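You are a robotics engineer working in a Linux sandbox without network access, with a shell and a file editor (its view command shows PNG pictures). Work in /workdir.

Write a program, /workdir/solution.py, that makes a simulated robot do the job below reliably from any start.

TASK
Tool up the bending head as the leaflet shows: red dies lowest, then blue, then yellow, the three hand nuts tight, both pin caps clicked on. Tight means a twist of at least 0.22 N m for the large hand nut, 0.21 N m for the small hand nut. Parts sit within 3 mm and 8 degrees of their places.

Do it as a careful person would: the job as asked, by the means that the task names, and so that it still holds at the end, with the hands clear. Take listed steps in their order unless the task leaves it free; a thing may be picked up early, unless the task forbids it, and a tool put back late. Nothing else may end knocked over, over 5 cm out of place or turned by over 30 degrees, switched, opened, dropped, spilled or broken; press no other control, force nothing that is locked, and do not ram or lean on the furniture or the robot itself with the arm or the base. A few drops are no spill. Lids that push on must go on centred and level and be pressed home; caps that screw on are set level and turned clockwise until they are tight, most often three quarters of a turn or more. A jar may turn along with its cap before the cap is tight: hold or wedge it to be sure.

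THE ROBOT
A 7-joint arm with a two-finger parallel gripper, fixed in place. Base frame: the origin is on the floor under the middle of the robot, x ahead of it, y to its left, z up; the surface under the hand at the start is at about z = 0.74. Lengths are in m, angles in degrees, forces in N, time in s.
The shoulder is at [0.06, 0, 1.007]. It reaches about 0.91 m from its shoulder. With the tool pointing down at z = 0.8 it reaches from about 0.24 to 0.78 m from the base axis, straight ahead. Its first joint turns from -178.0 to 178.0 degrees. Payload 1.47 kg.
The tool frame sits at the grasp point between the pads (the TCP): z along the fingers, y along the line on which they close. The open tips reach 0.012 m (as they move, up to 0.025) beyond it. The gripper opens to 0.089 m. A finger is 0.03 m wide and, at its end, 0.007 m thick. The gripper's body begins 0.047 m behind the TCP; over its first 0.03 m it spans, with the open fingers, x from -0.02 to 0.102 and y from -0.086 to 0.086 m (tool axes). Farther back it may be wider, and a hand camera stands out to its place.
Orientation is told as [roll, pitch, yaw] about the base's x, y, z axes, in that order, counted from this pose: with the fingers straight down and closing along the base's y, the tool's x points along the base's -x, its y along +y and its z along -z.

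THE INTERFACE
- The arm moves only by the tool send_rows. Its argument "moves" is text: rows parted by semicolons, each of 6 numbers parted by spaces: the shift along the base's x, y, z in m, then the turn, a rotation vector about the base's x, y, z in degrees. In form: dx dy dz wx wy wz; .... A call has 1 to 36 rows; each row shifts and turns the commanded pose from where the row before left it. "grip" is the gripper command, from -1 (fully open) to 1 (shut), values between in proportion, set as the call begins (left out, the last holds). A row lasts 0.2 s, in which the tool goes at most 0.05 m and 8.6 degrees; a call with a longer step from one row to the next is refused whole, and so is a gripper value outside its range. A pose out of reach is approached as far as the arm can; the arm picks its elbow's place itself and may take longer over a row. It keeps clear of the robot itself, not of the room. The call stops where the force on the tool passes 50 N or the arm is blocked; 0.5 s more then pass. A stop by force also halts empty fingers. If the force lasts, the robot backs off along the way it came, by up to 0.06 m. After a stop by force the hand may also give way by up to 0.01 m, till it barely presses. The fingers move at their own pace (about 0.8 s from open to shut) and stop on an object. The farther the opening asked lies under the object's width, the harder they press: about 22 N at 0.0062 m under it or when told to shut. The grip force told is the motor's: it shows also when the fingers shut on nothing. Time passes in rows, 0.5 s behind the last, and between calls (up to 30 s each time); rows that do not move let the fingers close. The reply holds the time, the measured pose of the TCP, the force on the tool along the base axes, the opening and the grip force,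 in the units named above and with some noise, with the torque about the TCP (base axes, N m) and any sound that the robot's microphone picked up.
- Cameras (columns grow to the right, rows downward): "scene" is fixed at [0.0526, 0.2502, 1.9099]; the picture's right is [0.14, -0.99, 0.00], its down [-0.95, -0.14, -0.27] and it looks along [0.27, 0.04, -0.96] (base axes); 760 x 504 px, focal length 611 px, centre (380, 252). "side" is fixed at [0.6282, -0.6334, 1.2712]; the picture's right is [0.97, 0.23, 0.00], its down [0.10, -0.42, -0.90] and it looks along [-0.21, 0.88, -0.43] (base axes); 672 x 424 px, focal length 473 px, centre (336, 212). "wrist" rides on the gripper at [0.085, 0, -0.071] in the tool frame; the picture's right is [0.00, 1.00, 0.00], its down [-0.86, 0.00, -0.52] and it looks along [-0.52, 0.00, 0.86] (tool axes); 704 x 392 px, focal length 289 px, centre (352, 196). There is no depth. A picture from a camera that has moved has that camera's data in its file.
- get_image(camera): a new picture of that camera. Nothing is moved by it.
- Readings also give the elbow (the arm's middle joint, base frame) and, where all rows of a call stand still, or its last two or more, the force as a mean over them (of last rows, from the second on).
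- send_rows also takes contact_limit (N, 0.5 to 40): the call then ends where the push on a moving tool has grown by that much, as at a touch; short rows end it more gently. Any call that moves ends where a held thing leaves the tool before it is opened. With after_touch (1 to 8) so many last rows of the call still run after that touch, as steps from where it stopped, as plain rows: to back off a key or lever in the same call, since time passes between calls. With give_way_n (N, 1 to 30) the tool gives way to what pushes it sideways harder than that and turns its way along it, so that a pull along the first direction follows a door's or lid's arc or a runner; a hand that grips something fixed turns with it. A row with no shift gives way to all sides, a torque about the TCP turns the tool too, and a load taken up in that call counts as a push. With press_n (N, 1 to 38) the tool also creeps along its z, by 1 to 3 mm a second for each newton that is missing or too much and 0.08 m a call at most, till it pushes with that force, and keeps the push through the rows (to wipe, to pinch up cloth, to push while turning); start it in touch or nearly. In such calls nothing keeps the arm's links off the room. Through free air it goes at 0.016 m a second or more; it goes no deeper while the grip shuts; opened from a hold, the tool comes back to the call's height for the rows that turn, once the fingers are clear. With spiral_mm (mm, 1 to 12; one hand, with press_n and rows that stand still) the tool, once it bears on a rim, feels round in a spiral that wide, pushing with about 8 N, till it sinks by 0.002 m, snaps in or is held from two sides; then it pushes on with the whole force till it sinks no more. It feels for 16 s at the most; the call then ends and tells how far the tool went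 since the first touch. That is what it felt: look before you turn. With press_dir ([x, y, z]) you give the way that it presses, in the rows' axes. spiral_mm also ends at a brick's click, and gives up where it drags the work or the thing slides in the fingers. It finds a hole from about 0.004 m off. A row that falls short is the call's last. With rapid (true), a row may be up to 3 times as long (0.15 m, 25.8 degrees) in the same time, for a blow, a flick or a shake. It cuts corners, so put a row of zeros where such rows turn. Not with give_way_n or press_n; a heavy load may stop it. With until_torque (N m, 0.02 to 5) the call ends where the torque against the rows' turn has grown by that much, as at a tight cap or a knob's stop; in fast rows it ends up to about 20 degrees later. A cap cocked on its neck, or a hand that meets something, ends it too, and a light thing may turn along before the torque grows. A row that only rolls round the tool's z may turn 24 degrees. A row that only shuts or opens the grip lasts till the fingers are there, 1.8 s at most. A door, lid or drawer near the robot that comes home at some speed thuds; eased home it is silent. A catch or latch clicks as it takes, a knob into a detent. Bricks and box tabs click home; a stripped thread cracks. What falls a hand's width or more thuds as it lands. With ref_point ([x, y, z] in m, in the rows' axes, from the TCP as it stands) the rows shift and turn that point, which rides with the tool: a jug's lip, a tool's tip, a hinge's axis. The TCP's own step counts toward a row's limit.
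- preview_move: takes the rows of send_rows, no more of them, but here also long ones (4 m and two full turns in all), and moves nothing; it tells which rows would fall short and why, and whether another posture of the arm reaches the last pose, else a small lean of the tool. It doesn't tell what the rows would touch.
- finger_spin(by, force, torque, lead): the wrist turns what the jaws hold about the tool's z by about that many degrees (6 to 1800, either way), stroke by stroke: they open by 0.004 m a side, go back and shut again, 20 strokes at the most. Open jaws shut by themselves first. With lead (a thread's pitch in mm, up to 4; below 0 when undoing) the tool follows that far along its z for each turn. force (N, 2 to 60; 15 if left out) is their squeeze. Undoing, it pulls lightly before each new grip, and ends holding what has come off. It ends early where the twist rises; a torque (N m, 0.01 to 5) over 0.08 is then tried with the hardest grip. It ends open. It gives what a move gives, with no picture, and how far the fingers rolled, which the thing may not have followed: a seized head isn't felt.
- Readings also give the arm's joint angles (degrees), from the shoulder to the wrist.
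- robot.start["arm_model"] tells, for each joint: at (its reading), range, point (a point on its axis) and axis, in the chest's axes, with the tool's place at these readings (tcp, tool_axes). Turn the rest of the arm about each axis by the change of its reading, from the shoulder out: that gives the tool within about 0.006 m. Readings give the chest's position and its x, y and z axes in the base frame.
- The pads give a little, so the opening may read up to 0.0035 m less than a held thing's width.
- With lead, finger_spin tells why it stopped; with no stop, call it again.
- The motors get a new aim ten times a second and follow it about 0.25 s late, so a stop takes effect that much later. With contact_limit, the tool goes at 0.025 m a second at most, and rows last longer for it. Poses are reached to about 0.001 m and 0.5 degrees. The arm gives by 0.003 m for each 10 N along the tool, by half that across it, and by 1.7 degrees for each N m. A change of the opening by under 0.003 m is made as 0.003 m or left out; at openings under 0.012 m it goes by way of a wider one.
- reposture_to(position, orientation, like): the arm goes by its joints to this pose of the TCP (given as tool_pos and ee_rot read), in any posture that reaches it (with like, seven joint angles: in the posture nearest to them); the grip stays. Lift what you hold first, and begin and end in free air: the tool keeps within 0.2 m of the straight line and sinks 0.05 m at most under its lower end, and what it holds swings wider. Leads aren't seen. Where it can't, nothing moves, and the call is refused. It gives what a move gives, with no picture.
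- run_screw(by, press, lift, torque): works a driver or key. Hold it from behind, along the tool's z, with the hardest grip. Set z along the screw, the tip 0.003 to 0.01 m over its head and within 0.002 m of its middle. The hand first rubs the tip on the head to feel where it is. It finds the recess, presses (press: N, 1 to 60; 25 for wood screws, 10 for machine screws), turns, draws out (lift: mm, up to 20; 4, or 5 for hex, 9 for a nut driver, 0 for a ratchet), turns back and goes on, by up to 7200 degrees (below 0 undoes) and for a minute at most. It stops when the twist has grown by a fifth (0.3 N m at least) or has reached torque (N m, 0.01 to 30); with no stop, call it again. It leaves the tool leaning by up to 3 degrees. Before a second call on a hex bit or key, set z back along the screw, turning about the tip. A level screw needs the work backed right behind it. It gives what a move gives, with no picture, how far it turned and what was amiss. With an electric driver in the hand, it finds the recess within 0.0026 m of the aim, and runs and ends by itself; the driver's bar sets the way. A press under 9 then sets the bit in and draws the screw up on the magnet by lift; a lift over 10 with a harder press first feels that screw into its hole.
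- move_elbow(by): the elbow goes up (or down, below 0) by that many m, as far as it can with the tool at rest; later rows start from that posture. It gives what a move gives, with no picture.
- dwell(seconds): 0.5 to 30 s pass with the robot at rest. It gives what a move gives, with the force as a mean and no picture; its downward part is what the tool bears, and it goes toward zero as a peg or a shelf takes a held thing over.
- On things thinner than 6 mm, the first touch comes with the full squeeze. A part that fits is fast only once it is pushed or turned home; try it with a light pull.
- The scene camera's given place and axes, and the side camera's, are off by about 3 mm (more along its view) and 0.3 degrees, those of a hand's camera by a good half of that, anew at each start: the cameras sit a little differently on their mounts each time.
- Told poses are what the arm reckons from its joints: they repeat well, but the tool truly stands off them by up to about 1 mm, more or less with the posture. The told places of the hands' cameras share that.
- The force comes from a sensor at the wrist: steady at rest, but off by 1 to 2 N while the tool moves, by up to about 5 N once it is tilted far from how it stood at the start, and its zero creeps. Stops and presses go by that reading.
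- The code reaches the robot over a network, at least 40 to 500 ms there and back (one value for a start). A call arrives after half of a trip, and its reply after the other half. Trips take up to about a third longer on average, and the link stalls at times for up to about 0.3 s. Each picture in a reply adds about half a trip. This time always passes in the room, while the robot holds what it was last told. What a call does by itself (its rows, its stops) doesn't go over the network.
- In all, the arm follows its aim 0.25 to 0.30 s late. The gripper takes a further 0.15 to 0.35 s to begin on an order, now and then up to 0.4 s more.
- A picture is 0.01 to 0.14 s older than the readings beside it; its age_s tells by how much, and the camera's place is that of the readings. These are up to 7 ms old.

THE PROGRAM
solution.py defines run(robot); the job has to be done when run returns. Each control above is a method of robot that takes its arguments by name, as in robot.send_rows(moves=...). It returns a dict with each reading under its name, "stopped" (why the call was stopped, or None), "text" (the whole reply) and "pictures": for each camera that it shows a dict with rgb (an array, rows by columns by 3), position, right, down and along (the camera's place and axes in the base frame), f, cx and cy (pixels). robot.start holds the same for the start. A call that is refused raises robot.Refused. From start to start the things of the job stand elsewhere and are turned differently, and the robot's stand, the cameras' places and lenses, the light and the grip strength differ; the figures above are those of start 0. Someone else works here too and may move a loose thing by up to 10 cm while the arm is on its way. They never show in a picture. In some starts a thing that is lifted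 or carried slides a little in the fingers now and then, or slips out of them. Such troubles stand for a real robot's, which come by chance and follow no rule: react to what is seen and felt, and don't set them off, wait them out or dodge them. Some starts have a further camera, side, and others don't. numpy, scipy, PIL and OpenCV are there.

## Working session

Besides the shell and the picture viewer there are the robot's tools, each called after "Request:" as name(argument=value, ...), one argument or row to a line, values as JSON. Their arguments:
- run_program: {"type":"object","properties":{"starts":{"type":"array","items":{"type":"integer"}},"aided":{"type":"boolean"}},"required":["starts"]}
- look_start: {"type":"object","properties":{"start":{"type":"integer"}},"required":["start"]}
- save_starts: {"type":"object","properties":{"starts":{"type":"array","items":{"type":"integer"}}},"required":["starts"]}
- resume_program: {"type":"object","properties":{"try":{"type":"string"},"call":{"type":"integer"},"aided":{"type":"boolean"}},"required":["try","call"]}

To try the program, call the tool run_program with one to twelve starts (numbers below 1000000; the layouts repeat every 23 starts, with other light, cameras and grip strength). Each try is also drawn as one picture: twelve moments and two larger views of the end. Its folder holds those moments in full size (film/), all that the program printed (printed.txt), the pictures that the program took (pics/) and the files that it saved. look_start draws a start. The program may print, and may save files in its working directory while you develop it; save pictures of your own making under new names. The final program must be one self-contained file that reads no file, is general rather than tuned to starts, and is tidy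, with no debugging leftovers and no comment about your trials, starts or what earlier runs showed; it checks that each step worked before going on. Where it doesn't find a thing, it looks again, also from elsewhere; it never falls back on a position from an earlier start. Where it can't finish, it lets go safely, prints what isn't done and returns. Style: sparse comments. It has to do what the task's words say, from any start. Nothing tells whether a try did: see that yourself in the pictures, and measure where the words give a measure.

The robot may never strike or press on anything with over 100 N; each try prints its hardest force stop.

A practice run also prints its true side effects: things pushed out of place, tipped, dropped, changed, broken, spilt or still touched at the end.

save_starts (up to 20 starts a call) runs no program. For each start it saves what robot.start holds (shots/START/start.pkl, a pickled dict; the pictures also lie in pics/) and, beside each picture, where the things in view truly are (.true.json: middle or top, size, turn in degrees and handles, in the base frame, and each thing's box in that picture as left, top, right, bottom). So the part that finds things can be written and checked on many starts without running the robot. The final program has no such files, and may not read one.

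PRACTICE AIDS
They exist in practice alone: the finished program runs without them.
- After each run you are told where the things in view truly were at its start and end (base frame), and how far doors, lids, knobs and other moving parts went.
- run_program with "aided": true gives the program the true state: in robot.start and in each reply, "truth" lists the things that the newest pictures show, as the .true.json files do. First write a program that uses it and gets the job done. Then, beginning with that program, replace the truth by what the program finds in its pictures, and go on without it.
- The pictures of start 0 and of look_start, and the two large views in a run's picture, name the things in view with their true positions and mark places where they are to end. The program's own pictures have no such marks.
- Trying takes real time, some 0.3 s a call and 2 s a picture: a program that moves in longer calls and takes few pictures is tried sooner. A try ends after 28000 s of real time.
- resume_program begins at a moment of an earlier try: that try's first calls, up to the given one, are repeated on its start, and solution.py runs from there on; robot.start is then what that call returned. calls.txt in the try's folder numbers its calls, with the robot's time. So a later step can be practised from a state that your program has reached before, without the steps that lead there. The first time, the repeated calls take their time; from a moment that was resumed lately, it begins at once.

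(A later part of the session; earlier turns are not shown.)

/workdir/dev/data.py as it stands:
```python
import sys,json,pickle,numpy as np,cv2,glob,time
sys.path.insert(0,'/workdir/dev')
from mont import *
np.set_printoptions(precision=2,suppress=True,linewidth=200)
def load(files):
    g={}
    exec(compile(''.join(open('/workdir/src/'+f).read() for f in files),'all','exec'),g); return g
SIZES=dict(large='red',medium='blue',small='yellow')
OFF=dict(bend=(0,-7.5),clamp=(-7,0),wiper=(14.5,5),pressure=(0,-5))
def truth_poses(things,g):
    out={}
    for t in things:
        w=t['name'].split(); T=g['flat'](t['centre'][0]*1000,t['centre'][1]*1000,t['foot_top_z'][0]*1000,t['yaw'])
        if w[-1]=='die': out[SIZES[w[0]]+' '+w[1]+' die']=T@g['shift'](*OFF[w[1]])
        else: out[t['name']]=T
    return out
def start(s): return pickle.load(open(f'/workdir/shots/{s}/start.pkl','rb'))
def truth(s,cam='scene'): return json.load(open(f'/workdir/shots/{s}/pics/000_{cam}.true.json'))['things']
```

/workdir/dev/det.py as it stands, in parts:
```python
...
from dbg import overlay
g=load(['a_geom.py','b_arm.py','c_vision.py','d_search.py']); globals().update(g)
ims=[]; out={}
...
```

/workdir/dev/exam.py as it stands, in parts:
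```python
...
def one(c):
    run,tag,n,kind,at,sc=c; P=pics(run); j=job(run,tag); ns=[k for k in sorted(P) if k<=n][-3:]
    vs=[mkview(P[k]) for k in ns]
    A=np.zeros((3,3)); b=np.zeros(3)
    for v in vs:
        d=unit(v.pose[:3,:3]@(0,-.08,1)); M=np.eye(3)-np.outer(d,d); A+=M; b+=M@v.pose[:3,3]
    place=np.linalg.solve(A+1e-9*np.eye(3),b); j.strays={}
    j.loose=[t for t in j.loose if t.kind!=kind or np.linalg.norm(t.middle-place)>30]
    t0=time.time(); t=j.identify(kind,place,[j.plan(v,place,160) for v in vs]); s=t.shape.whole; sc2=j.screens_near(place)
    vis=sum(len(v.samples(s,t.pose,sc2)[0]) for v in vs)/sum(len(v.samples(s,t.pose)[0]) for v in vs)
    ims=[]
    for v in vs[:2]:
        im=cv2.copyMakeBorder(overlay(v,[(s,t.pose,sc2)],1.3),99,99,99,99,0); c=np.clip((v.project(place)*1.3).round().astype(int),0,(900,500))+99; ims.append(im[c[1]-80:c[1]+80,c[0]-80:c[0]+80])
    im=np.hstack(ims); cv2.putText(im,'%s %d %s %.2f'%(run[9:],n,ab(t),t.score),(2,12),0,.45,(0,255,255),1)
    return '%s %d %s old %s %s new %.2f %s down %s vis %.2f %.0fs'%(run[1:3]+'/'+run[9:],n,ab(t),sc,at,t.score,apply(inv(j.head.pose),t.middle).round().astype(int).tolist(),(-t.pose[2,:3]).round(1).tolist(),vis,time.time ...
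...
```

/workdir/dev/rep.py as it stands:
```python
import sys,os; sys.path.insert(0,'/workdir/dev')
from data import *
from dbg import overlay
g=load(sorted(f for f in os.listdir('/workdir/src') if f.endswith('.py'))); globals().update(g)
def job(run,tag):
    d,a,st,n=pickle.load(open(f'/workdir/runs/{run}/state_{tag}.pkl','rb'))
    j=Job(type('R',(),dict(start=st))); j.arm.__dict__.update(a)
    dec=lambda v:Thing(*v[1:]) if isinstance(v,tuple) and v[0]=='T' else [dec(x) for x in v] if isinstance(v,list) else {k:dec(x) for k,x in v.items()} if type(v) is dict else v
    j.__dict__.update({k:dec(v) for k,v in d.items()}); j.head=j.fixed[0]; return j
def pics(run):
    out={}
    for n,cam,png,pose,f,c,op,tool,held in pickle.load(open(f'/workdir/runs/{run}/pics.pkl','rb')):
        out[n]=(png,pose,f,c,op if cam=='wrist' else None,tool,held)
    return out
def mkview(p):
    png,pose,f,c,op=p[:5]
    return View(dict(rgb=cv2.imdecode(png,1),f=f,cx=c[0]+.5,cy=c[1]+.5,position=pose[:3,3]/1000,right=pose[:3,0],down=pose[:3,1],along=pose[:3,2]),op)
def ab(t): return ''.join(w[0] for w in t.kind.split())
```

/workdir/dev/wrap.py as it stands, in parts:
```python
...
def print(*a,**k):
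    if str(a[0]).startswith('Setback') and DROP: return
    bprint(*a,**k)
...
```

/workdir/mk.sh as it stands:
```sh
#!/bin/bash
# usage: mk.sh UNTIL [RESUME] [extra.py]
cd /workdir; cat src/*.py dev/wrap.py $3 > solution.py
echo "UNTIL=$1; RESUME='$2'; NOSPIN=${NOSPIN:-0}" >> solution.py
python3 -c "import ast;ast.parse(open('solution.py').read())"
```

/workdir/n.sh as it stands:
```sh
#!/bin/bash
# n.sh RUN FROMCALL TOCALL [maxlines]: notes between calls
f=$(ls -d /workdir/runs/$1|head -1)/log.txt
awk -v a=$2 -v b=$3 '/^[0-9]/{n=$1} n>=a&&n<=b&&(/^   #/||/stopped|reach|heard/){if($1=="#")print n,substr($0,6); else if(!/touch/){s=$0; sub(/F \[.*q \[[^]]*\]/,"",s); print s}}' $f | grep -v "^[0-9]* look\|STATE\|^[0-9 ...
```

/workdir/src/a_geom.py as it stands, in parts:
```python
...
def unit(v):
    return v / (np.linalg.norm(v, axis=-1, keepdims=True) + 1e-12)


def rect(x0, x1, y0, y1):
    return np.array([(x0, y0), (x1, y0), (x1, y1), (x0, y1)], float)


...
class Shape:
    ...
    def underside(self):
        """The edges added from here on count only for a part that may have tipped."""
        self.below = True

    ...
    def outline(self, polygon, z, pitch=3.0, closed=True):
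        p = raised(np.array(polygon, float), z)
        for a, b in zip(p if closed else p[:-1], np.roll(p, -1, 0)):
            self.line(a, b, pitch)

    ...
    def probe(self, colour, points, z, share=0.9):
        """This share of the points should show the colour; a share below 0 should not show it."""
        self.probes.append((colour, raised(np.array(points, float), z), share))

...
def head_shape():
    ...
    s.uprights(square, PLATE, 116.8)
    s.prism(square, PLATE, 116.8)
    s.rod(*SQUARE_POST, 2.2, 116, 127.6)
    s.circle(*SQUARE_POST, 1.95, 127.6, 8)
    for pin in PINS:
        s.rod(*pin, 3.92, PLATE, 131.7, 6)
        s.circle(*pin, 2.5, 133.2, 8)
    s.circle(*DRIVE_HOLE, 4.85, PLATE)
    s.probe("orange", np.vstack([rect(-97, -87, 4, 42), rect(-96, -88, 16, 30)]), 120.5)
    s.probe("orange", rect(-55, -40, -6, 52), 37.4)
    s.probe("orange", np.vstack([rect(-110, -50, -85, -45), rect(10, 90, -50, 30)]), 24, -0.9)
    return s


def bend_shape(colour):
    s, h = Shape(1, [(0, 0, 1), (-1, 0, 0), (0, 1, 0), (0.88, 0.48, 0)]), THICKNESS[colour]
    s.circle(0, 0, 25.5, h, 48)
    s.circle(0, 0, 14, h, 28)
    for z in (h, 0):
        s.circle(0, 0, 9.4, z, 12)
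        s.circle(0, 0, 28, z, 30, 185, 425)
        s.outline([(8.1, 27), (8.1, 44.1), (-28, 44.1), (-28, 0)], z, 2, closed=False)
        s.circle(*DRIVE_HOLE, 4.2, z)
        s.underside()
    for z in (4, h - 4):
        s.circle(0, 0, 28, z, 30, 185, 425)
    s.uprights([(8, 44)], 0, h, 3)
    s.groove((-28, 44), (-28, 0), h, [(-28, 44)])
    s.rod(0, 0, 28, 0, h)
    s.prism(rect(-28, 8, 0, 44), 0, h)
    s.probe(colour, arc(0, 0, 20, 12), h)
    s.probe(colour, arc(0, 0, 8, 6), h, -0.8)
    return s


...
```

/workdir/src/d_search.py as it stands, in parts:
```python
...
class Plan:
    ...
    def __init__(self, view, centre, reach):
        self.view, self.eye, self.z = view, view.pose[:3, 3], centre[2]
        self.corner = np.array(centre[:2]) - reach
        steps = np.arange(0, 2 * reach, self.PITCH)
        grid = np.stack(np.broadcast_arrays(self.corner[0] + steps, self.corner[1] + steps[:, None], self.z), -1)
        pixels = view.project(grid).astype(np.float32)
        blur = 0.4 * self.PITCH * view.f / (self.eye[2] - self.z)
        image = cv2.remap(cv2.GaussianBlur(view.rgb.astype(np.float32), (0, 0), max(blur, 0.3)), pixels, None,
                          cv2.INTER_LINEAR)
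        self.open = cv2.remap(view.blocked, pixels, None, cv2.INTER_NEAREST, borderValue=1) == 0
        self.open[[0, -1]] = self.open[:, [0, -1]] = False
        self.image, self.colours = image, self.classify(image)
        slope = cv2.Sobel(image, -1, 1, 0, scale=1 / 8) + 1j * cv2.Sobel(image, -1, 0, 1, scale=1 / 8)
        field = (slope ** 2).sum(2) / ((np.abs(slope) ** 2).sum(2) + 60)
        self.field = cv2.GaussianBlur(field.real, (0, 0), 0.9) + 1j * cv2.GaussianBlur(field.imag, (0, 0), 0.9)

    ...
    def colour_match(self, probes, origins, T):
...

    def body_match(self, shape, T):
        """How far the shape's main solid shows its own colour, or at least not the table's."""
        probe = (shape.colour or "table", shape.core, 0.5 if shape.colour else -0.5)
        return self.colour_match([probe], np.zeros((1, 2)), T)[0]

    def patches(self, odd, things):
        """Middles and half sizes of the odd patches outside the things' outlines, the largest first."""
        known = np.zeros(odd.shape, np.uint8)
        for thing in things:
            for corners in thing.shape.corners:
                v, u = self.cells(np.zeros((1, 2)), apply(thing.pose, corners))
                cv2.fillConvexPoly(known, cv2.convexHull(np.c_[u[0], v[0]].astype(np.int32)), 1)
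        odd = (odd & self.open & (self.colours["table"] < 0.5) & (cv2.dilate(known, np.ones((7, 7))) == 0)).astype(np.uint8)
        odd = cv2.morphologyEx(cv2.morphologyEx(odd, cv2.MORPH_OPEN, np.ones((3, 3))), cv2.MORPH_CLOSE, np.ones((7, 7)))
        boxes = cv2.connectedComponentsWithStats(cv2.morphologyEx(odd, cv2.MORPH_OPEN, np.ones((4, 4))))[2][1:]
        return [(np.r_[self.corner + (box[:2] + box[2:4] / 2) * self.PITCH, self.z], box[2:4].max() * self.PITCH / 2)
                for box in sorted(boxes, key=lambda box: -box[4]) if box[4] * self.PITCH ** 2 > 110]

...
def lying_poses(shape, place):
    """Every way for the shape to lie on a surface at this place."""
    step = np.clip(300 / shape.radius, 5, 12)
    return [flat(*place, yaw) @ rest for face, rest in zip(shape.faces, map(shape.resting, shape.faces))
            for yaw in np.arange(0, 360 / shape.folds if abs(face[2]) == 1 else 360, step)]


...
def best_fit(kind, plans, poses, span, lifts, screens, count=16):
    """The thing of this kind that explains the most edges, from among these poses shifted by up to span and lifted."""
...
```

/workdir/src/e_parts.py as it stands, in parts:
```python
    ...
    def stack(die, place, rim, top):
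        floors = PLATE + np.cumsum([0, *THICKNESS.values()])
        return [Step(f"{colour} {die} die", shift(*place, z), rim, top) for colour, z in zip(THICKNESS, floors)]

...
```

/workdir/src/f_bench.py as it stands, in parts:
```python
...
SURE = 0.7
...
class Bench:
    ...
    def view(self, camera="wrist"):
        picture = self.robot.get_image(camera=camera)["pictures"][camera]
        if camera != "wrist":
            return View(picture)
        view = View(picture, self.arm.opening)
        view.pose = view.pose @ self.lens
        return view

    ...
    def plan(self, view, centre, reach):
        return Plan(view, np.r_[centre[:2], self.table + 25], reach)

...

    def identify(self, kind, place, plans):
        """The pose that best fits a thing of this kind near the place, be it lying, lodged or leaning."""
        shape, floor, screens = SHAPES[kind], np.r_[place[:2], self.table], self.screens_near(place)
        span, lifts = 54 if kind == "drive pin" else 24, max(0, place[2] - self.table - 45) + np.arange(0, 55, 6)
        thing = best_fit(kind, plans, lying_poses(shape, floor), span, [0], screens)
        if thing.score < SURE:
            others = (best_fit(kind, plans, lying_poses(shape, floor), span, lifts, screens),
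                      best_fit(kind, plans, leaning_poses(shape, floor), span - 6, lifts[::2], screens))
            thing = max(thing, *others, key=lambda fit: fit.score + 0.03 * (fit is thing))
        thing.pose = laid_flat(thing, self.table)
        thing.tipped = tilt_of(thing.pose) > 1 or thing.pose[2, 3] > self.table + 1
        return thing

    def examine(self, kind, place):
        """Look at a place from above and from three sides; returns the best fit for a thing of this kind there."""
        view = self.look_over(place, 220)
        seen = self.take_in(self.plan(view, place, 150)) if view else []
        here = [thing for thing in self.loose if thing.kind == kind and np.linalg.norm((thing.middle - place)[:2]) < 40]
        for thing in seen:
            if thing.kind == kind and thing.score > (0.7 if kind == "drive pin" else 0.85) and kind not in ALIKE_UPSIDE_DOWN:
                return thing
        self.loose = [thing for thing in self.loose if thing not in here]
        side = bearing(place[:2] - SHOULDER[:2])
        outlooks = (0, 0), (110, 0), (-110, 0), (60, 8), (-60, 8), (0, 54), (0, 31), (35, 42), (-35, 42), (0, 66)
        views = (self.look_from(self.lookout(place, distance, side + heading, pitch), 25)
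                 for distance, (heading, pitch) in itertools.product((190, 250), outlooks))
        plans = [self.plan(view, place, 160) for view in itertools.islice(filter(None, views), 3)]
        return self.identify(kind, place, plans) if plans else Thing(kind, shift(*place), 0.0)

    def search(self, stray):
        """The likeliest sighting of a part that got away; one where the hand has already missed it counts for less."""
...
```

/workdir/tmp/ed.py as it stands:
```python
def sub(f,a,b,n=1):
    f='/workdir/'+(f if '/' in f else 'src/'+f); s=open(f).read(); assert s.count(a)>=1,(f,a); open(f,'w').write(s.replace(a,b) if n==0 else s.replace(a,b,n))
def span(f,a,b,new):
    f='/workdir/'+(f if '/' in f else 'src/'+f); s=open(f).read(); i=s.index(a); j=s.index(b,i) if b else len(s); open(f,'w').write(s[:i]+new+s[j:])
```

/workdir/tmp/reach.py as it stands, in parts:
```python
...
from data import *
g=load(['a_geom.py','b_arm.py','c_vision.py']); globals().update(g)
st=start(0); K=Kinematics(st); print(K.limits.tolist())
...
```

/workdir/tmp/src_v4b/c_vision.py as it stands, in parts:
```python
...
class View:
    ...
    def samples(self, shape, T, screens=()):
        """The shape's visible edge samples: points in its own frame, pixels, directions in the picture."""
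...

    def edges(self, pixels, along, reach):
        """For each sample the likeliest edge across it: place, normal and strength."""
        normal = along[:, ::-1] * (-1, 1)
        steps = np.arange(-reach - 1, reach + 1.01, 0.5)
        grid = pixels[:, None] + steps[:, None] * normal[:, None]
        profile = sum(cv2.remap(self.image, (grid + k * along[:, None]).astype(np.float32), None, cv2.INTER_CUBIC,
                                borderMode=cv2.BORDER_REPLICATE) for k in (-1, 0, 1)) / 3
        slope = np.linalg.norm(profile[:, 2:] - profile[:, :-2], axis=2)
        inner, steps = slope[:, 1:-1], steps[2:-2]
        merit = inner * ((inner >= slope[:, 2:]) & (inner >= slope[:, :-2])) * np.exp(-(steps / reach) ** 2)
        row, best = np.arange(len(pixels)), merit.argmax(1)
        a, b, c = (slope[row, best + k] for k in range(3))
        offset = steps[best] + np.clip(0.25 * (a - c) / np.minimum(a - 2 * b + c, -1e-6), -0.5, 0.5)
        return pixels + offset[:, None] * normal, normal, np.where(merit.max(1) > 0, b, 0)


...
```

```bash
cd /workdir; cat /tmp/bash_jobs.1000/95517e6fe7db/stdout; python3 - <<'E'
import pickle,re,numpy as np,cv2
r=pickle.load(open('tmp/exam_a.pkl','rb')); low=[]
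for t,im in r:
    m=re.search(r'old (\S+) (None|\[.*?\]) new (\S+) (\[.*?\])',t); new=float(m[3])
    moved=m[2]=='None' or np.linalg.norm(np.subtract(eval(m[2]),eval(m[4])))>4
    if new<.62 or moved: low.append((new,t,im))
low.sort(key=lambda x:-x[0]); print(len(r),len(low))
for n,t,im in low: print(re.sub(r'[\[\],]','',t))
ims=[x[2] for x in low if x[0]>.3][:32]
while len(ims)%4: ims.append(ims[0]*0)
cv2.imwrite('tmp/o.png',np.vstack([np.hstack(ims[i:i+4]) for i in range(0,len(ims),4)]))
E
```

```text
137

real	34m11.358s
user	67m44.856s
sys	0m2.924s
137 58
24/15 989 lhn old None None new 0.68 60 -181 17 down -0.0 0.9 -0.4 vis 1.00 21s
24/15 999 lhn old None None new 0.68 60 -182 17 down -0.0 0.9 -0.4 vis 1.00 23s
24/15 870 lhn old None None new 0.67 60 -181 17 down -0.0 0.9 -0.4 vis 1.00 30s
24/15 954 lhn old None None new 0.67 60 -182 17 down -0.0 0.9 -0.4 vis 1.00 25s
24/15 1018 lhn old None None new 0.67 60 -182 17 down -0.0 0.9 -0.4 vis 1.00 28s
24/18 831 shn old None None new 0.67 214 138 13 down -0.0 1.0 -0.0 vis 1.00 21s
24/18 887 shn old None None new 0.67 214 138 13 down -0.0 1.0 -0.0 vis 1.00 22s
24/12 719 shn old 0.46 164 144 7 new 0.66 166 144 13 down -0.0 1.0 -0.0 vis 1.00 29s
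24/15 884 lhn old None None new 0.66 60 -182 17 down -0.0 0.9 -0.4 vis 1.00 18s
24/15 905 lhn old None None new 0.66 60 -182 17 down -0.0 0.9 -0.4 vis 1.00 20s
24/15 940 lhn old None None new 0.66 60 -181 17 down -0.0 0.9 -0.4 vis 1.00 28s
24/15 975 lhn old None None new 0.66 60 -182 17 down -0.0 0.9 -0.4 vis 1.00 23s
24/15 1042 lhn old None None new 0.66 60 -181 17 down -0.0 0.9 -0.4 vis 1.00 21s
24/18 867 shn old None None new 0.66 214 138 13 down -0.0 1.0 -0.0 vis 1.00 24s
24/18 959 shn old None None new 0.66 214 138 13 down -0.0 1.0 -0.0 vis 1.00 31s
24/15 919 lhn old None None new 0.65 60 -182 17 down -0.0 0.9 -0.4 vis 1.00 24s
24/18 815 shn old None None new 0.65 214 138 13 down -0.0 1.0 -0.0 vis 1.00 22s
24/18 923 shn old None None new 0.65 214 138 13 down -0.0 1.0 -0.0 vis 1.00 30s
24/5 604 shn old None None new 0.65 216 24 13 down -0.0 1.0 -0.0 vis 1.00 21s
24/15 849 lhn old None None new 0.64 60 -181 17 down -0.0 0.9 -0.4 vis 1.00 25s
24/18 759 shn old None None new 0.64 214 138 13 down -0.0 1.0 -0.0 vis 1.00 22s
24/18 779 shn old None None new 0.64 214 138 13 down -0.0 1.0 -0.0 vis 1.00 24s
24/18 795 shn old None None new 0.64 214 138 13 down -0.0 1.0 -0.0 vis 1.00 24s
24/6 631 bpd old 0.74 50 -40 58 new 0.64 46 -39 61 down 0.0 -1.0 0.2 vis 0.69 127s
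24/12 169 ybd old 0.55 -84 92 34 new 0.63 -101 91 31 down 0.0 0.9 0.4 vis 0.98 114s
24/15 1032 lhn old None None new 0.63 60 -181 17 down -0.0 0.9 -0.4 vis 1.00 26s
24/18 851 shn old None None new 0.63 214 138 13 down -0.0 1.0 -0.0 vis 1.00 20s
24/18 903 shn old None None new 0.63 214 138 13 down -0.0 1.0 -0.0 vis 1.00 29s
24/18 163 ybd old 0.62 -281 -84 28 new 0.61 -281 -84 28 down -1.0 -0.0 -0.0 vis 0.93 114s
24/18 182 ybd old 0.65 -259 -96 28 new 0.61 -260 -96 28 down -1.0 -0.0 -0.0 vis 0.97 115s
24/6 673 bpd old 0.53 42 -20 93 new 0.61 61 -40 59 down -0.2 1.0 0.1 vis 0.58 125s
24/18 939 shn old None None new 0.60 214 138 13 down -0.0 1.0 -0.0 vis 1.00 30s
24/6 174 dp old 0.58 -348 -18 7 new 0.60 -348 -18 7 down 1.0 -0.0 -0.1 vis 0.99 32s
24/12 305 lhn old 0.53 -217 49 20 new 0.59 -217 49 20 down 1.0 -0.0 -0.0 vis 1.00 23s
24/12 711 shn old None None new 0.59 166 144 13 down -0.0 1.0 -0.0 vis 1.00 29s
24/6 617 bpd old 0.76 38 -39 60 new 0.59 43 -40 62 down 0.0 -1.0 0.1 vis 0.78 115s
24/5 596 shn old None None new 0.58 216 24 13 down -0.0 1.0 -0.0 vis 1.00 23s
24/5 616 shn old 0.54 216 24 11 new 0.56 216 24 13 down -0.0 1.0 -0.0 vis 1.00 22s
24/6 603 bpd old 0.54 43 -42 100 new 0.56 39 -42 92 down -0.0 -1.0 0.1 vis 0.85 115s
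24/12 493 rwd old None None new 0.52 318 -54 9 down 0.1 -0.1 1.0 vis 1.00 93s
24/1 152 dp old 0.52 -286 51 7 new 0.50 -286 51 7 down 1.0 -0.0 -0.1 vis 1.00 31s
24/11 533 rpd old 0.48 369 32 16 new 0.49 369 32 16 down -0.0 1.0 -0.0 vis 1.00 137s
24/12 333 ybd old 0.50 -76 58 87 new 0.47 -62 69 36 down -0.0 1.0 -0.0 vis 0.56 109s
24/1 212 dp old None None new 0.45 -285 51 7 down 1.0 -0.0 -0.1 vis 1.00 30s
24/1 255 dp old None None new 0.44 -285 52 7 down 1.0 -0.0 -0.1 vis 1.00 30s
24/1 169 dp old None None new 0.43 -286 50 7 down 1.0 -0.0 -0.1 vis 1.00 31s
24/12 190 ybd old 0.47 -76 73 30 new 0.42 -76 74 29 down 1.0 -0.0 -0.2 vis 1.00 131s
24/6 361 bwd old None None new 0.38 228 -172 13 down -0.0 -0.0 -1.0 vis 0.71 106s
24/12 274 lhn old None None new 0.37 -48 207 17 down 0.0 1.0 -0.2 vis 1.00 34s
24/2 861 shn old None None new 0.37 -197 117 10 down 0.2 1.0 -0.1 vis 1.00 29s
24/9 410 bpd old 0.48 60 -41 63 new 0.37 57 -40 62 down 0.2 -0.9 -0.4 vis 0.51 76s
24/18 555 pc old None None new 0.32 52 -45 112 down 1.0 -0.0 -0.0 vis 0.78 13s
24/18 563 pc old None None new 0.29 -50 51 107 down 1.0 0.0 0.1 vis 0.57 13s
24/12 266 lhn old None None new 0.27 -148 110 13 down 0.2 -0.2 -1.0 vis 1.00 34s
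24/12 218 shn old None None new 0.00 -142 120 8 down 0.1 -0.1 1.0 vis 1.00 23s
24/18 571 pc old None None new 0.00 32 -17 9 down 1.0 -0.0 -0.0 vis 0.00 20s
24/18 581 pc old None None new 0.00 150 -85 9 down 1.0 -0.0 -0.0 vis 0.18 20s
24/6 334 bwd old None None new 0.00 200 -12 18 down 0.2 -1.0 0.1 vis 0.67 114s
```

View /workdir/tmp/o.png

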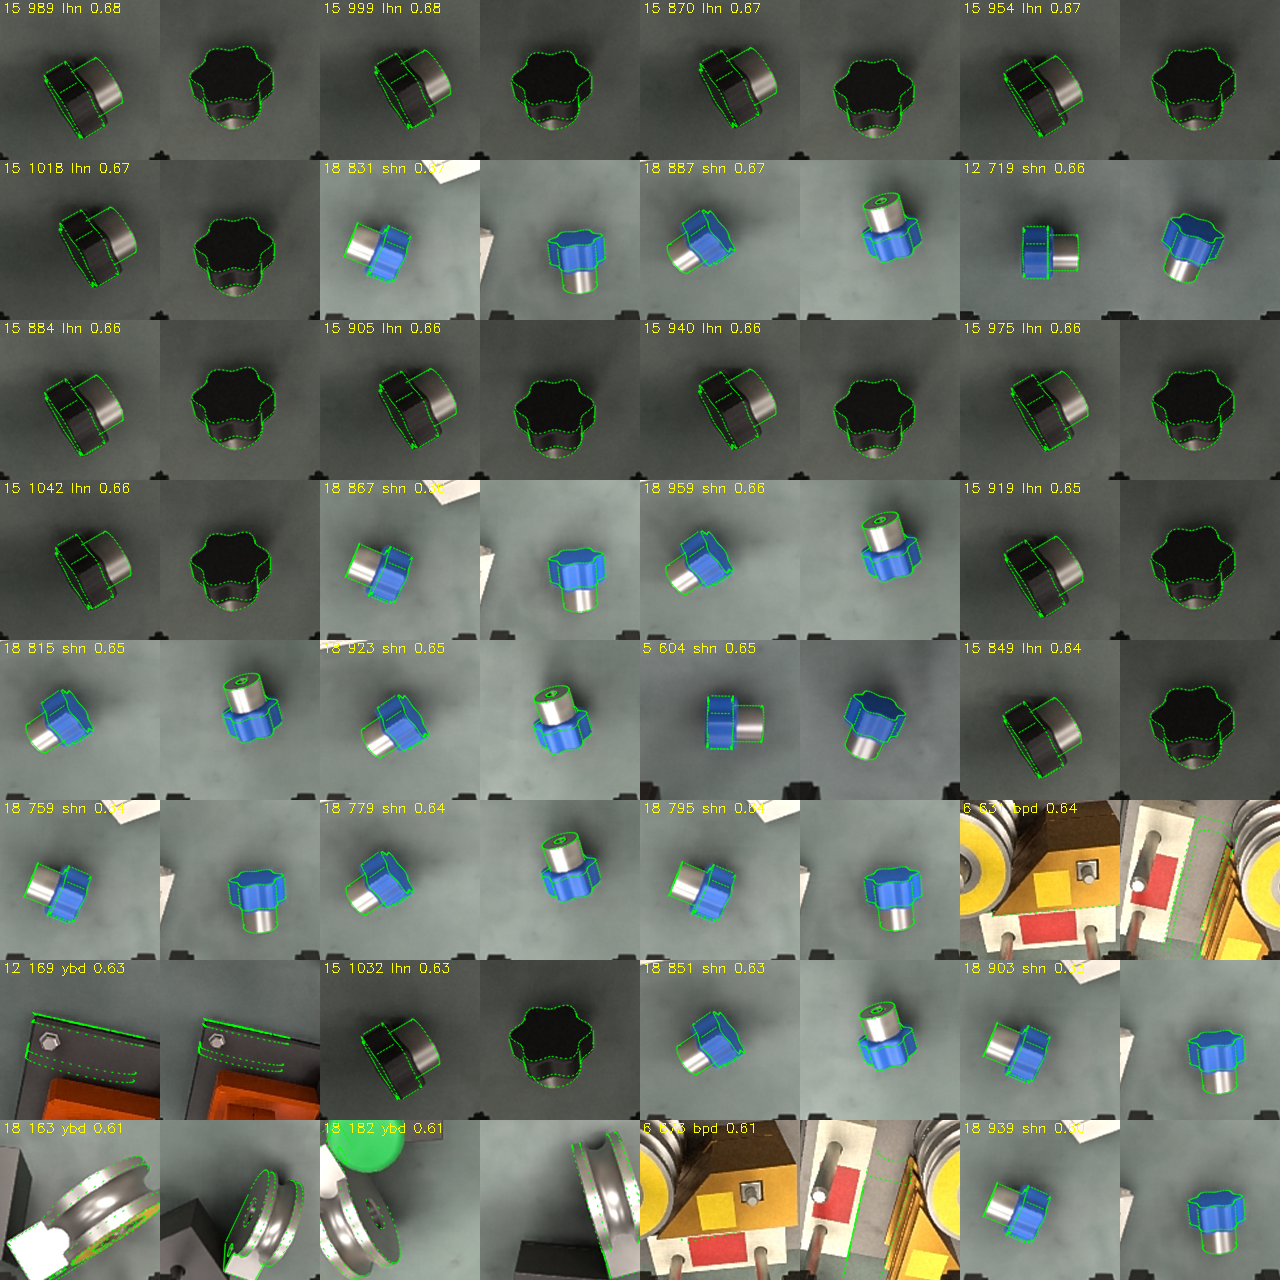

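```bash
cd /workdir && python3 - <<'E'
import sys; sys.path.insert(0,'/workdir/tmp')
from ed import *
sub('c_vision.py','''    def edges(self, pixels''','''    def discount(self, things):
        """Leave out the edges that belong to known things."""
        for _, pixels, along in [self.samples(thing.shape.whole, thing.pose, things) for thing in things]:
            cv2.polylines(self.blocked, np.stack([pixels - 7 * along, pixels + 7 * along], 1).astype(np.int32), False, 1, 5)
        return self

    def edges(self, pixels''')
sub('a_geom.py','''    s.probe("orange", np.vstack([rect(-97''','''    s.underside()
    for corners in s.corners[:3]:
        s.outline(corners[:4, :2], 0 if corners[:, 2].max() < 9 else 8.5, 9)
    s.probe("orange", np.vstack([rect(-97''')
sub('d_search.py','''        self.field = cv2.GaussianBlur(field.real''','''        field *= self.open
        self.field = cv2.GaussianBlur(field.real''')
sub('f_bench.py','''    def identify(self, kind, place, plans):''','''    def identify(self, kind, place, views):''')
sub('f_bench.py','''        thing = best_fit(kind, plans, lying_poses(shape, floor), span, [0], screens)
        if thing.score < SURE''','''        plans = [self.plan(view.discount([self.head, *self.fitted]), place, 160) for view in views]
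        thing = best_fit(kind, plans, lying_poses(shape, floor), span, [0], screens)
        if thing.score < SURE''')
sub('f_bench.py','''        plans = [self.plan(view, place, 160) for view in itertools.islice(filter(None, views), 3)]
        return self.identify(kind, place, plans) if plans else''','''        views = list(itertools.islice(filter(None, views), 3))
        return self.identify(kind, place, views) if views else''')
sub('dev/exam.py','[j.plan(v,place,160) for v in vs])','vs)')
E
grep -n "# examine" runs/024_*/log.txt | python3 -c "
import sys,re
for l in sys.stdin:
    m=re.search(r'start(\d+).*examine (.*?) \(array\(\[(.*?)\]',l)
    if m:
        x,y,z=map(float,m[3].split(','))
        if -165<x<160 and -140<y<125: print(m[1],m[2],x,y,z,re.search(r\"'(\d\.\d\d)'\",l)[1],end=' | ')
"; echo; awk '{x=$0; sub(/.*new [0-9.]* \[/,"",x); split(x,a,/[],]/); if(a[1]>-165&&a[1]<160&&a[2]>-140&&a[2]<125) print $1,$2,$3}' tmp/exam_a.txt | tr '\n' ';'
```

```text
1 yellow bend die -153.0 118.0 11.0 0.89 | 1 pin cap 26.0 -70.0 128.0 0.76 | 11 pin cap 5.0 20.0 127.0 0.86 | 12 yellow bend die -104.0 96.0 39.0 0.63 | 12 yellow bend die -84.0 92.0 34.0 0.55 | 12 yellow bend die -76.0 73.0 30.0 0.47 | 12 yellow bend die -71.0 69.0 24.0 0.46 | 12 yellow bend die -76.0 58.0 87.0 0.50 | 12 red clamp die -101.0 -66.0 23.0 0.91 | 18 pin cap -54.0 -127.0 9.0 0.69 | 6 blue pressure die 43.0 -42.0 100.0 0.54 | 6 blue pressure die 38.0 -39.0 60.0 0.76 | 6 blue pressure die 50.0 -40.0 58.0 0.74 | 6 blue pressure die 52.0 -40.0 57.0 0.72 | 6 blue pressure die 46.0 -40.0 56.0 0.76 | 6 blue pressure die 42.0 -20.0 93.0 0.53 | 6 blue pressure die 37.0 -40.0 57.0 0.81 | 6 blue pressure die 60.0 -40.0 56.0 0.75 | 6 blue pressure die 40.0 -40.0 56.0 0.74 | 6 small hand nut 145.0 108.0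 14.0 0.51 | 9 blue clamp die -122.0 -61.0 29.0 0.75 | 9 blue pressure die 56.0 -52.0 76.0 0.63 | 9 blue pressure die 60.0 -41.0 63.0 0.48 | 
24/1 690 pc;24/11 758 pc;24/12 149 ybd;24/12 169 ybd;24/12 190 ybd;24/12 218 shn;24/12 266 lhn;24/12 333 ybd;24/12 381 rcd;24/18 555 pc;24/18 563 pc;24/18 571 pc;24/18 581 pc;24/18 595 pc;24/6 603 bpd;24/6 617 bpd;24/6 631 bpd;24/6 673 bpd;24/6 701 bpd;24/6 745 shn;24/9 192 bcd;24/9 393 bpd;24/9 410 bpd;
```

```bash
cd /workdir && cat > tmp/show.py <<'E'
import pickle,re,sys,numpy as np,cv2
r=pickle.load(open('tmp/exam_%s.pkl'%sys.argv[1],'rb'))
for t,im in r: print(re.sub(r'[\[\],]','',t))
ims=[x[1] for x in r]
while len(ims)%4: ims.append(ims[0]*0)
cv2.imwrite('tmp/o.png',np.vstack([np.hstack(ims[i:i+4]) for i in range(0,len(ims),4)]))
E
timeout 570 python3 dev/exam.py b 'start1 690|start11 758|start12 (149|169|381|493) |start18 (555|595) |start6 (631|745) |start9 (192|393) ' && python3 tmp/show.py b
```

```text
12
24/1 690 pc old 0.76 26 -70 128 new 0.65 25 -70 128 down 1.0 -0.1 0.0 vis 1.00 10s
24/11 758 pc old 0.86 5 20 127 new 0.87 5 20 127 down -0.0 -0.0 -1.0 vis 1.00 10s
24/12 149 ybd old 0.63 -104 96 39 new 0.33 -103 96 47 down -0.7 0.4 0.6 vis 1.00 113s
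24/12 169 ybd old 0.55 -84 92 34 new 0.40 -87 100 61 down 0.2 0.8 -0.5 vis 1.00 113s
24/12 381 rcd old 0.91 -101 -66 23 new 0.88 -101 -66 23 down 0.0 -0.0 1.0 vis 0.80 3s
24/12 493 rwd old None None new 0.52 318 -54 9 down 0.1 -0.1 1.0 vis 1.00 104s
24/18 555 pc old None None new 0.00 57 -81 9 down 1.0 -0.0 -0.0 vis 0.00 5s
24/18 595 pc old 0.69 -54 -127 9 new 0.69 -54 -127 9 down 1.0 -0.0 -0.0 vis 1.00 15s
24/6 631 bpd old 0.74 50 -40 58 new 0.42 24 -25 80 down 0.7 0.7 0.1 vis 0.67 94s
24/6 745 shn old 0.51 145 108 14 new 0.67 144 108 14 down 1.0 -0.0 -0.0 vis 1.00 23s
24/9 192 bcd old 0.75 -122 -61 29 new 0.76 -122 -61 29 down -0.0 -1.0 -0.0 vis 1.00 7s
24/9 393 bpd old 0.63 56 -52 76 new 0.79 55 -53 70 down -0.7 0.7 -0.2 vis 0.77 23s
```

View /workdir/tmp/o.png

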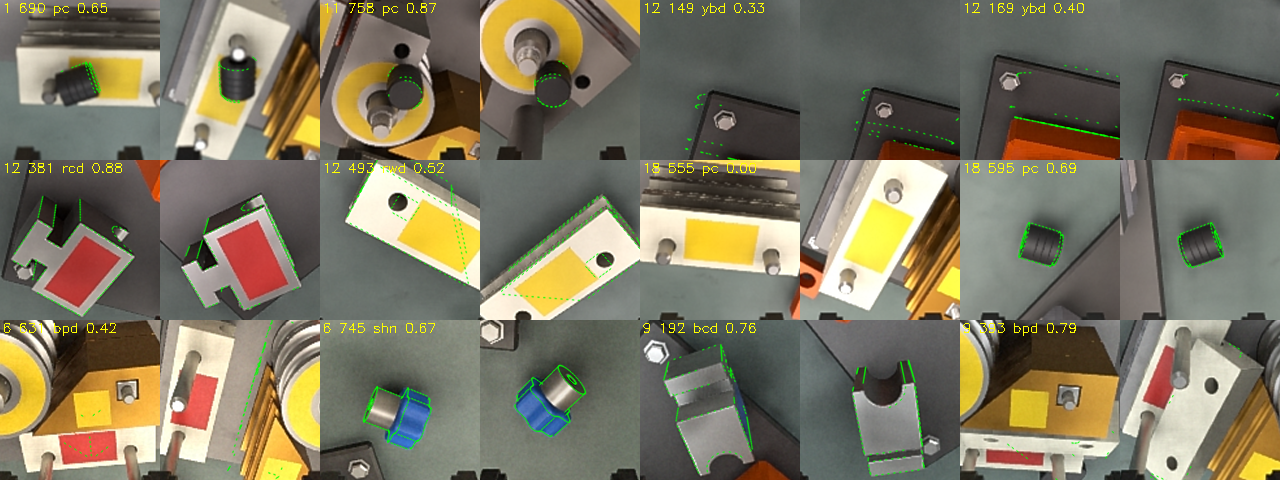

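```bash
cd /workdir && python3 - <<'E'
import sys; sys.path.insert(0,'/workdir/tmp')
from ed import *
span('d_search.py','''    def body_match(self''','''    def patches(''','''    def body_match(self, shape, T):
        """How far the main solid shows its own colour, or at least not the table's, and a die its label on top only."""
        probes = [(shape.colour or "table", shape.core, 0.5 if shape.colour else -0.5)]
        (colour, label, _), up = shape.probes[0], T[:3, 2] @ unit(self.eye - T[:3, 3])
        if colour != shape.colour and abs(up) > 0.4:
            probes.append((colour, label, 0.3) if up > 0 else (colour, label * (1, 1, 0), -0.7))
        return self.colour_match(probes, np.zeros((1, 2)), T)[0]

''')
sub('f_bench.py','view.discount([self.head, *self.fitted])','view.discount(screens)')
E
grep -h "die old" tmp/exam_a.txt | head -1; awk '$3 ~ /d$/ && $3!="dp"' tmp/exam_a.txt | awk '{t=$NF; sub(/s/,"",t); if(t+0<40) printf "%s %s|",$1,$2}' | sed 's/24\//start/g; s/|$//' > tmp/sel.txt; cat tmp/sel.txt | tr '|' '\n' | wc -l; timeout 570 python3 dev/exam.py c "($(cat tmp/sel.txt)) "; python3 - <<'E'
import re
old={tuple(l.split()[:2]):l for l in open('/workdir/tmp/exam_a.txt')}
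n=0
for l in open('/workdir/tmp/exam_c.txt'):
    o=old[tuple(l.split()[:2])]; f=lambda s:re.search(r'new (\S+) (\[.*?\]) down (\[.*?\])',s).groups()
    a,b=f(o),f(l); n+=1
    if abs(float(a[0])-float(b[0]))>.04 or max(abs(x-y) for x,y in zip(eval(a[2]),eval(b[2])))>.15: print(l.split()[:3],a,b)
print(n)
E
```

```text
32
33
33
```

```bash
cd /workdir && grep "12 381" tmp/exam_?.txt; ./n.sh 024_start12 370 420 12; python3 - <<'E'
import pickle,cv2,numpy as np
r=pickle.load(open('tmp/exam_c.pkl','rb'))
ims=[im for t,im in r if 'down [0.0, 0.0, 1.0]' in t.replace('-0.0','0.0')]
while len(ims)%4: ims.append(ims[0]*0)
cv2.imwrite('tmp/o.png',np.vstack([np.hstack(ims[i:i+4]) for i in range(0,len(ims),4)]))
E
```

```text
tmp/exam_a.txt:24/12 381 rcd old 0.91 [-101, -66, 23] new 0.91 [-101, -66, 23] down [0.0, -0.0, -1.0] vis 0.85 5s
tmp/exam_b.txt:24/12 381 rcd old 0.91 [-101, -66, 23] new 0.88 [-101, -66, 23] down [0.0, -0.0, 1.0] vis 0.80 3s
tmp/exam_c.txt:24/12 381 rcd old 0.91 [-101, -66, 23] new 0.92 [-101, -66, 23] down [0.0, -0.0, -1.0] vis 0.83 4s
370 seat red clamp die None
373 changes [[-97, -63, 17]]
381 examine red clamp die ([-101, -66, 23]), 'down', [ 0, -0, -1]), '0.91', True_) 13.0s
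383 grip red clamp die [-101 -66 23] [ 63 464 776 145 0 -0] cost 21 w 46 skew 0 stops 1 open 58
388 hold red clamp die  ([-0.28, -0.14, 0.43]), [-0 , 0 , -0.32])) 0.89
393 setdown red clamp die [-216 -72 15] down [-0 -0 -1] 10s
399 examine red clamp die ([-216, -72, 15]), 'down', [-0, -0, -1]), '1.00', False) 2.8s
402 grip red clamp die [-217 -72 15] [ 75 497 779 -150 0 0] cost 0 w 42 skew 0 stops 0 open 54
408 hold red clamp die  ([-0.31, 0.48, -0.13]), [-0 , 0 , 0.43])) 0.93
410 lower red clamp die end [-48.17 23.54 77.61] short 16 True calls 1
414 seat red clamp die [ 0.59 -0.26 -0.74 0 0 0.04] 1.00
420 grip blue clamp die [-252 159 13] [ 69 731 768 -34 -6 -8] cost 25 w 42 skew 0 stops 1 open 54
```

View /workdir/tmp/o.png

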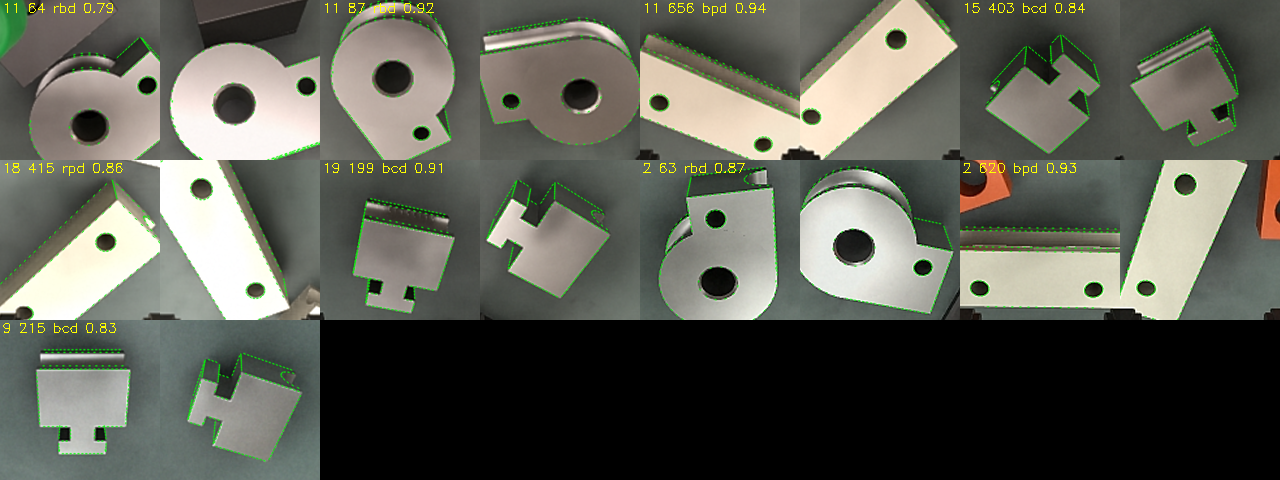

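```bash
cd /workdir && cat dev/plan.py | head -30; timeout 500 python3 dev/plan.py 2 9 2>&1 | tail -12 | cut -c1-600; ./mk.sh 19 '' && cp -r src tmp/src_v5
```

```text
import sys,os; sys.path.insert(0,'/workdir/dev')
from data import *
g=load(sorted(f for f in os.listdir('/workdir/src') if f.endswith('.py'))); globals().update(g)
D=pickle.load(open('/workdir/tmp/det.pkl','rb'))
for s in map(int,sys.argv[1:]):
    st=start(s); j=Job(type('R',(),dict(start=st))); d=[Thing(*x) for x in D[s] if x[0]!='stand']
    if not d or d[0].kind!='head':
        dd=pickle.load(open('/workdir/runs/%s/state_0.pkl'%{3:'015_start3',5:'019_start5',10:'019_start10'}[s],'rb'))[0]; d=[Thing(*v[1:]) for v in dd['fixed']+dd['loose']]
    j.head=d[0]; j.fixed=d[:2]; TP=truth_poses(truth(s),g)
    j.loose=[Thing(k,T) for k,T in TP.items()]
    for t in sorted(d,key=lambda t:-t.score):
        if t.kind in('pin cap','large hand nut') and t.score>.8 and j.on_bench(t.middle) and not any(overlap(t,o) or np.linalg.norm(t.middle-o.middle)<25 for o in j.obstacles()): j.loose.append(t)
    j.ground=np.array([t.middle[:2] for t in j.loose]); line=''; t0=time.time()
    for step in j.steps:
        c=[t for t in j.loose if t.kind==step.kind]; nm=''.join(w[0] for w in step.kind.split())
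        if c:
            t=c[0]; ch=j.choose_grip(t,step)
            if not ch:
                line+=' %s:NONE(r%.0f yaw%.0f at %s)'%(nm,np.hypot(*(t.middle-SHOULDER)[:2]),wrap(yaw_of(t.pose)-bearing(t.middle-SHOULDER)),apply(inv(j.head.pose),t.middle)[:2].round())
            elif ch.grip.cost>45 or ch.opening-ch.grip.width<10:
                p=to_polar(ch.tool); line+=' %s:%s r%.0f c%.0f lean%.0f sp%.0f'%(nm,'F' if ch.stops else 'D',p[1],ch.grip.cost,np.hypot(*p[4:]),ch.opening-ch.grip.width)+(' sk%d'%ch.grip.skew if ch.grip.skew else '')+(' roll%.0f'%np.degrees(np.arcsin(ch.tool[2,1])) if abs(ch.tool[2,1])>.05 else '')+(' TAB' if 'bend' in t.kind and ch.grip.width<50 else '')
            if s==0 and ch and not ch.stops: line+=' %s short %d'%(nm,j.fitting(step,inv(ch.grip.pose),ch.grip.width)[1])
            j.loose.remove(t)
            if ch and ch.stops:
                j.held=Thing(t.kind,inv(ch.grip.pose)); j.width=ch.grip.width; j.arm.aim=shift(z=44)@ch.tool
                pl=next((p for p in j.placings() if j.choose_grip(p[1],step,150*p[0]+110)),None); j.held=None
                line+='' if pl else ' %s->NOPLACE'%nm
            if t.kind=='drive pin': j.fixed.append(Thing('stand',t.pose))
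        j.fitted.append(Thing(step.kind,j.head.pose@step.seat))
    print(s,line,'%.1fs'%(time.time()-t0),flush=True)
2  rpd:F r814 c45 lean30 sp12 bpd:F r757 c58 lean13 sp12 roll9 pc:F r736 c45 lean10 sp7 24.4s
9  tb:F r729 c53 lean9 sp12 roll9 lhn:NONE(r433 yaw-14 at [  82. -120.]) 90.0s
```

```bash
cd /workdir && grep "grip large\|shove\|grip tie" runs/024_start9/log.txt runs/021_start9/log.txt 2>/dev/null | cut -c1-170; mv src src_new && cp -r tmp/src_v4 src && timeout 250 python3 dev/plan.py 9; rm -r src; mv src_new src
```

```text
runs/024_start9/log.txt:394 1010.2 shove 1 {'grip': 1.0} [ 82.  -53.6 201.8] F [0.0, 0.0, 0.3] M [-0.02, 0.02, 0.01] w 0.0 22.2 q [ 53   8  -7 112   1  60 106] 
runs/024_start9/log.txt:399 1026.3 shove 1 {'grip': -1.0} [ 46.6 -52.2 170.1] F [0.0, 0.2, -0.3] M [-0.04, 0.0, 0.0] w 88.7 0.1 q [ 45  11   6 114  -2  56   6] 
runs/024_start9/log.txt:   # shove blue pressure die True from call 393
runs/024_start9/log.txt:   # shove blue pressure die False from call 410
runs/024_start9/log.txt:   # grip large hand nut [  80. -125.   13.] [ 46. 433. 775. -14.   9.  -2.] cost 28 w 38 skew 0 stops 1 open 50
runs/024_start9/log.txt:   # shove blue pressure die False from call 434
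runs/024_start9/log.txt:   # shove blue pressure die False from call 434
runs/024_start9/log.txt:   # grip tie bar [257. 155.   8.] [ 32. 729. 771.  81.  -1.  -9.] cost 53 w 29 skew 0 stops 1 open 41
runs/024_start9/log.txt:   # grip tie bar [217.  97.   8.] [ 32. 666. 769.  92.   0.  -0.] cost 0 w 28 skew 0 stops 0 open 40
runs/024_start9/log.txt:   # grip tie bar [187. 102.   8.] [ 39. 674. 769.  72.  -0.  -0.] cost 0 w 28 skew 0 stops 0 open 40
runs/024_start9/log.txt:   # grip large hand nut [ -28. -150.   13.] [ 62. 426. 779.  21.  -0.  -0.] cost 0 w 37 skew 0 stops 0 open 49
runs/024_start9/log.txt:   # grip large hand nut [ 169. -169.   13.] [ 34. 396. 779.   0.  -0.  -0.] cost 0 w 37 skew 0 stops 0 open 49
runs/024_start9/log.txt:   # grip large hand nut [ -29. -147.   13.] [ 62. 429. 779.  16.  -0.  -0.] cost 0 w 37 skew 0 stops 0 open 49
runs/021_start9/log.txt:   # grip tie bar [257. 155.   8.] [ 32. 729. 771.  81.  -1.  -9.] cost 53 w 29 skew 0 stops 1 open 41
runs/021_start9/log.txt:   # grip tie bar [216.  97.   8.] [ 36. 672. 769.  77.  -0.  -0.] cost 0 w 28 skew 0 stops 0 open 40
runs/021_start9/log.txt:   # grip large hand nut [ -28. -150.   13.] [ 62. 426. 779.  21.  -0.  -0.] cost 0 w 37 skew 0 stops 0 open 49
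runs/021_start9/log.txt:   # grip large hand nut [  80. -125.   13.] [ 47. 428. 775. 166.  -5. -19.] cost 22 w 37 skew 0 stops 1 open 49
runs/021_start9/log.txt:   # grip large hand nut [  72. -168.   13.] [ 48. 390. 779. 105.   0.  -0.] cost 0 w 37 skew 0 stops 0 open 49
9  tb:F r729 c53 lean9 sp12 roll9 lhn:NONE(r433 yaw-14 at [  82. -120.]) 90.1s
```

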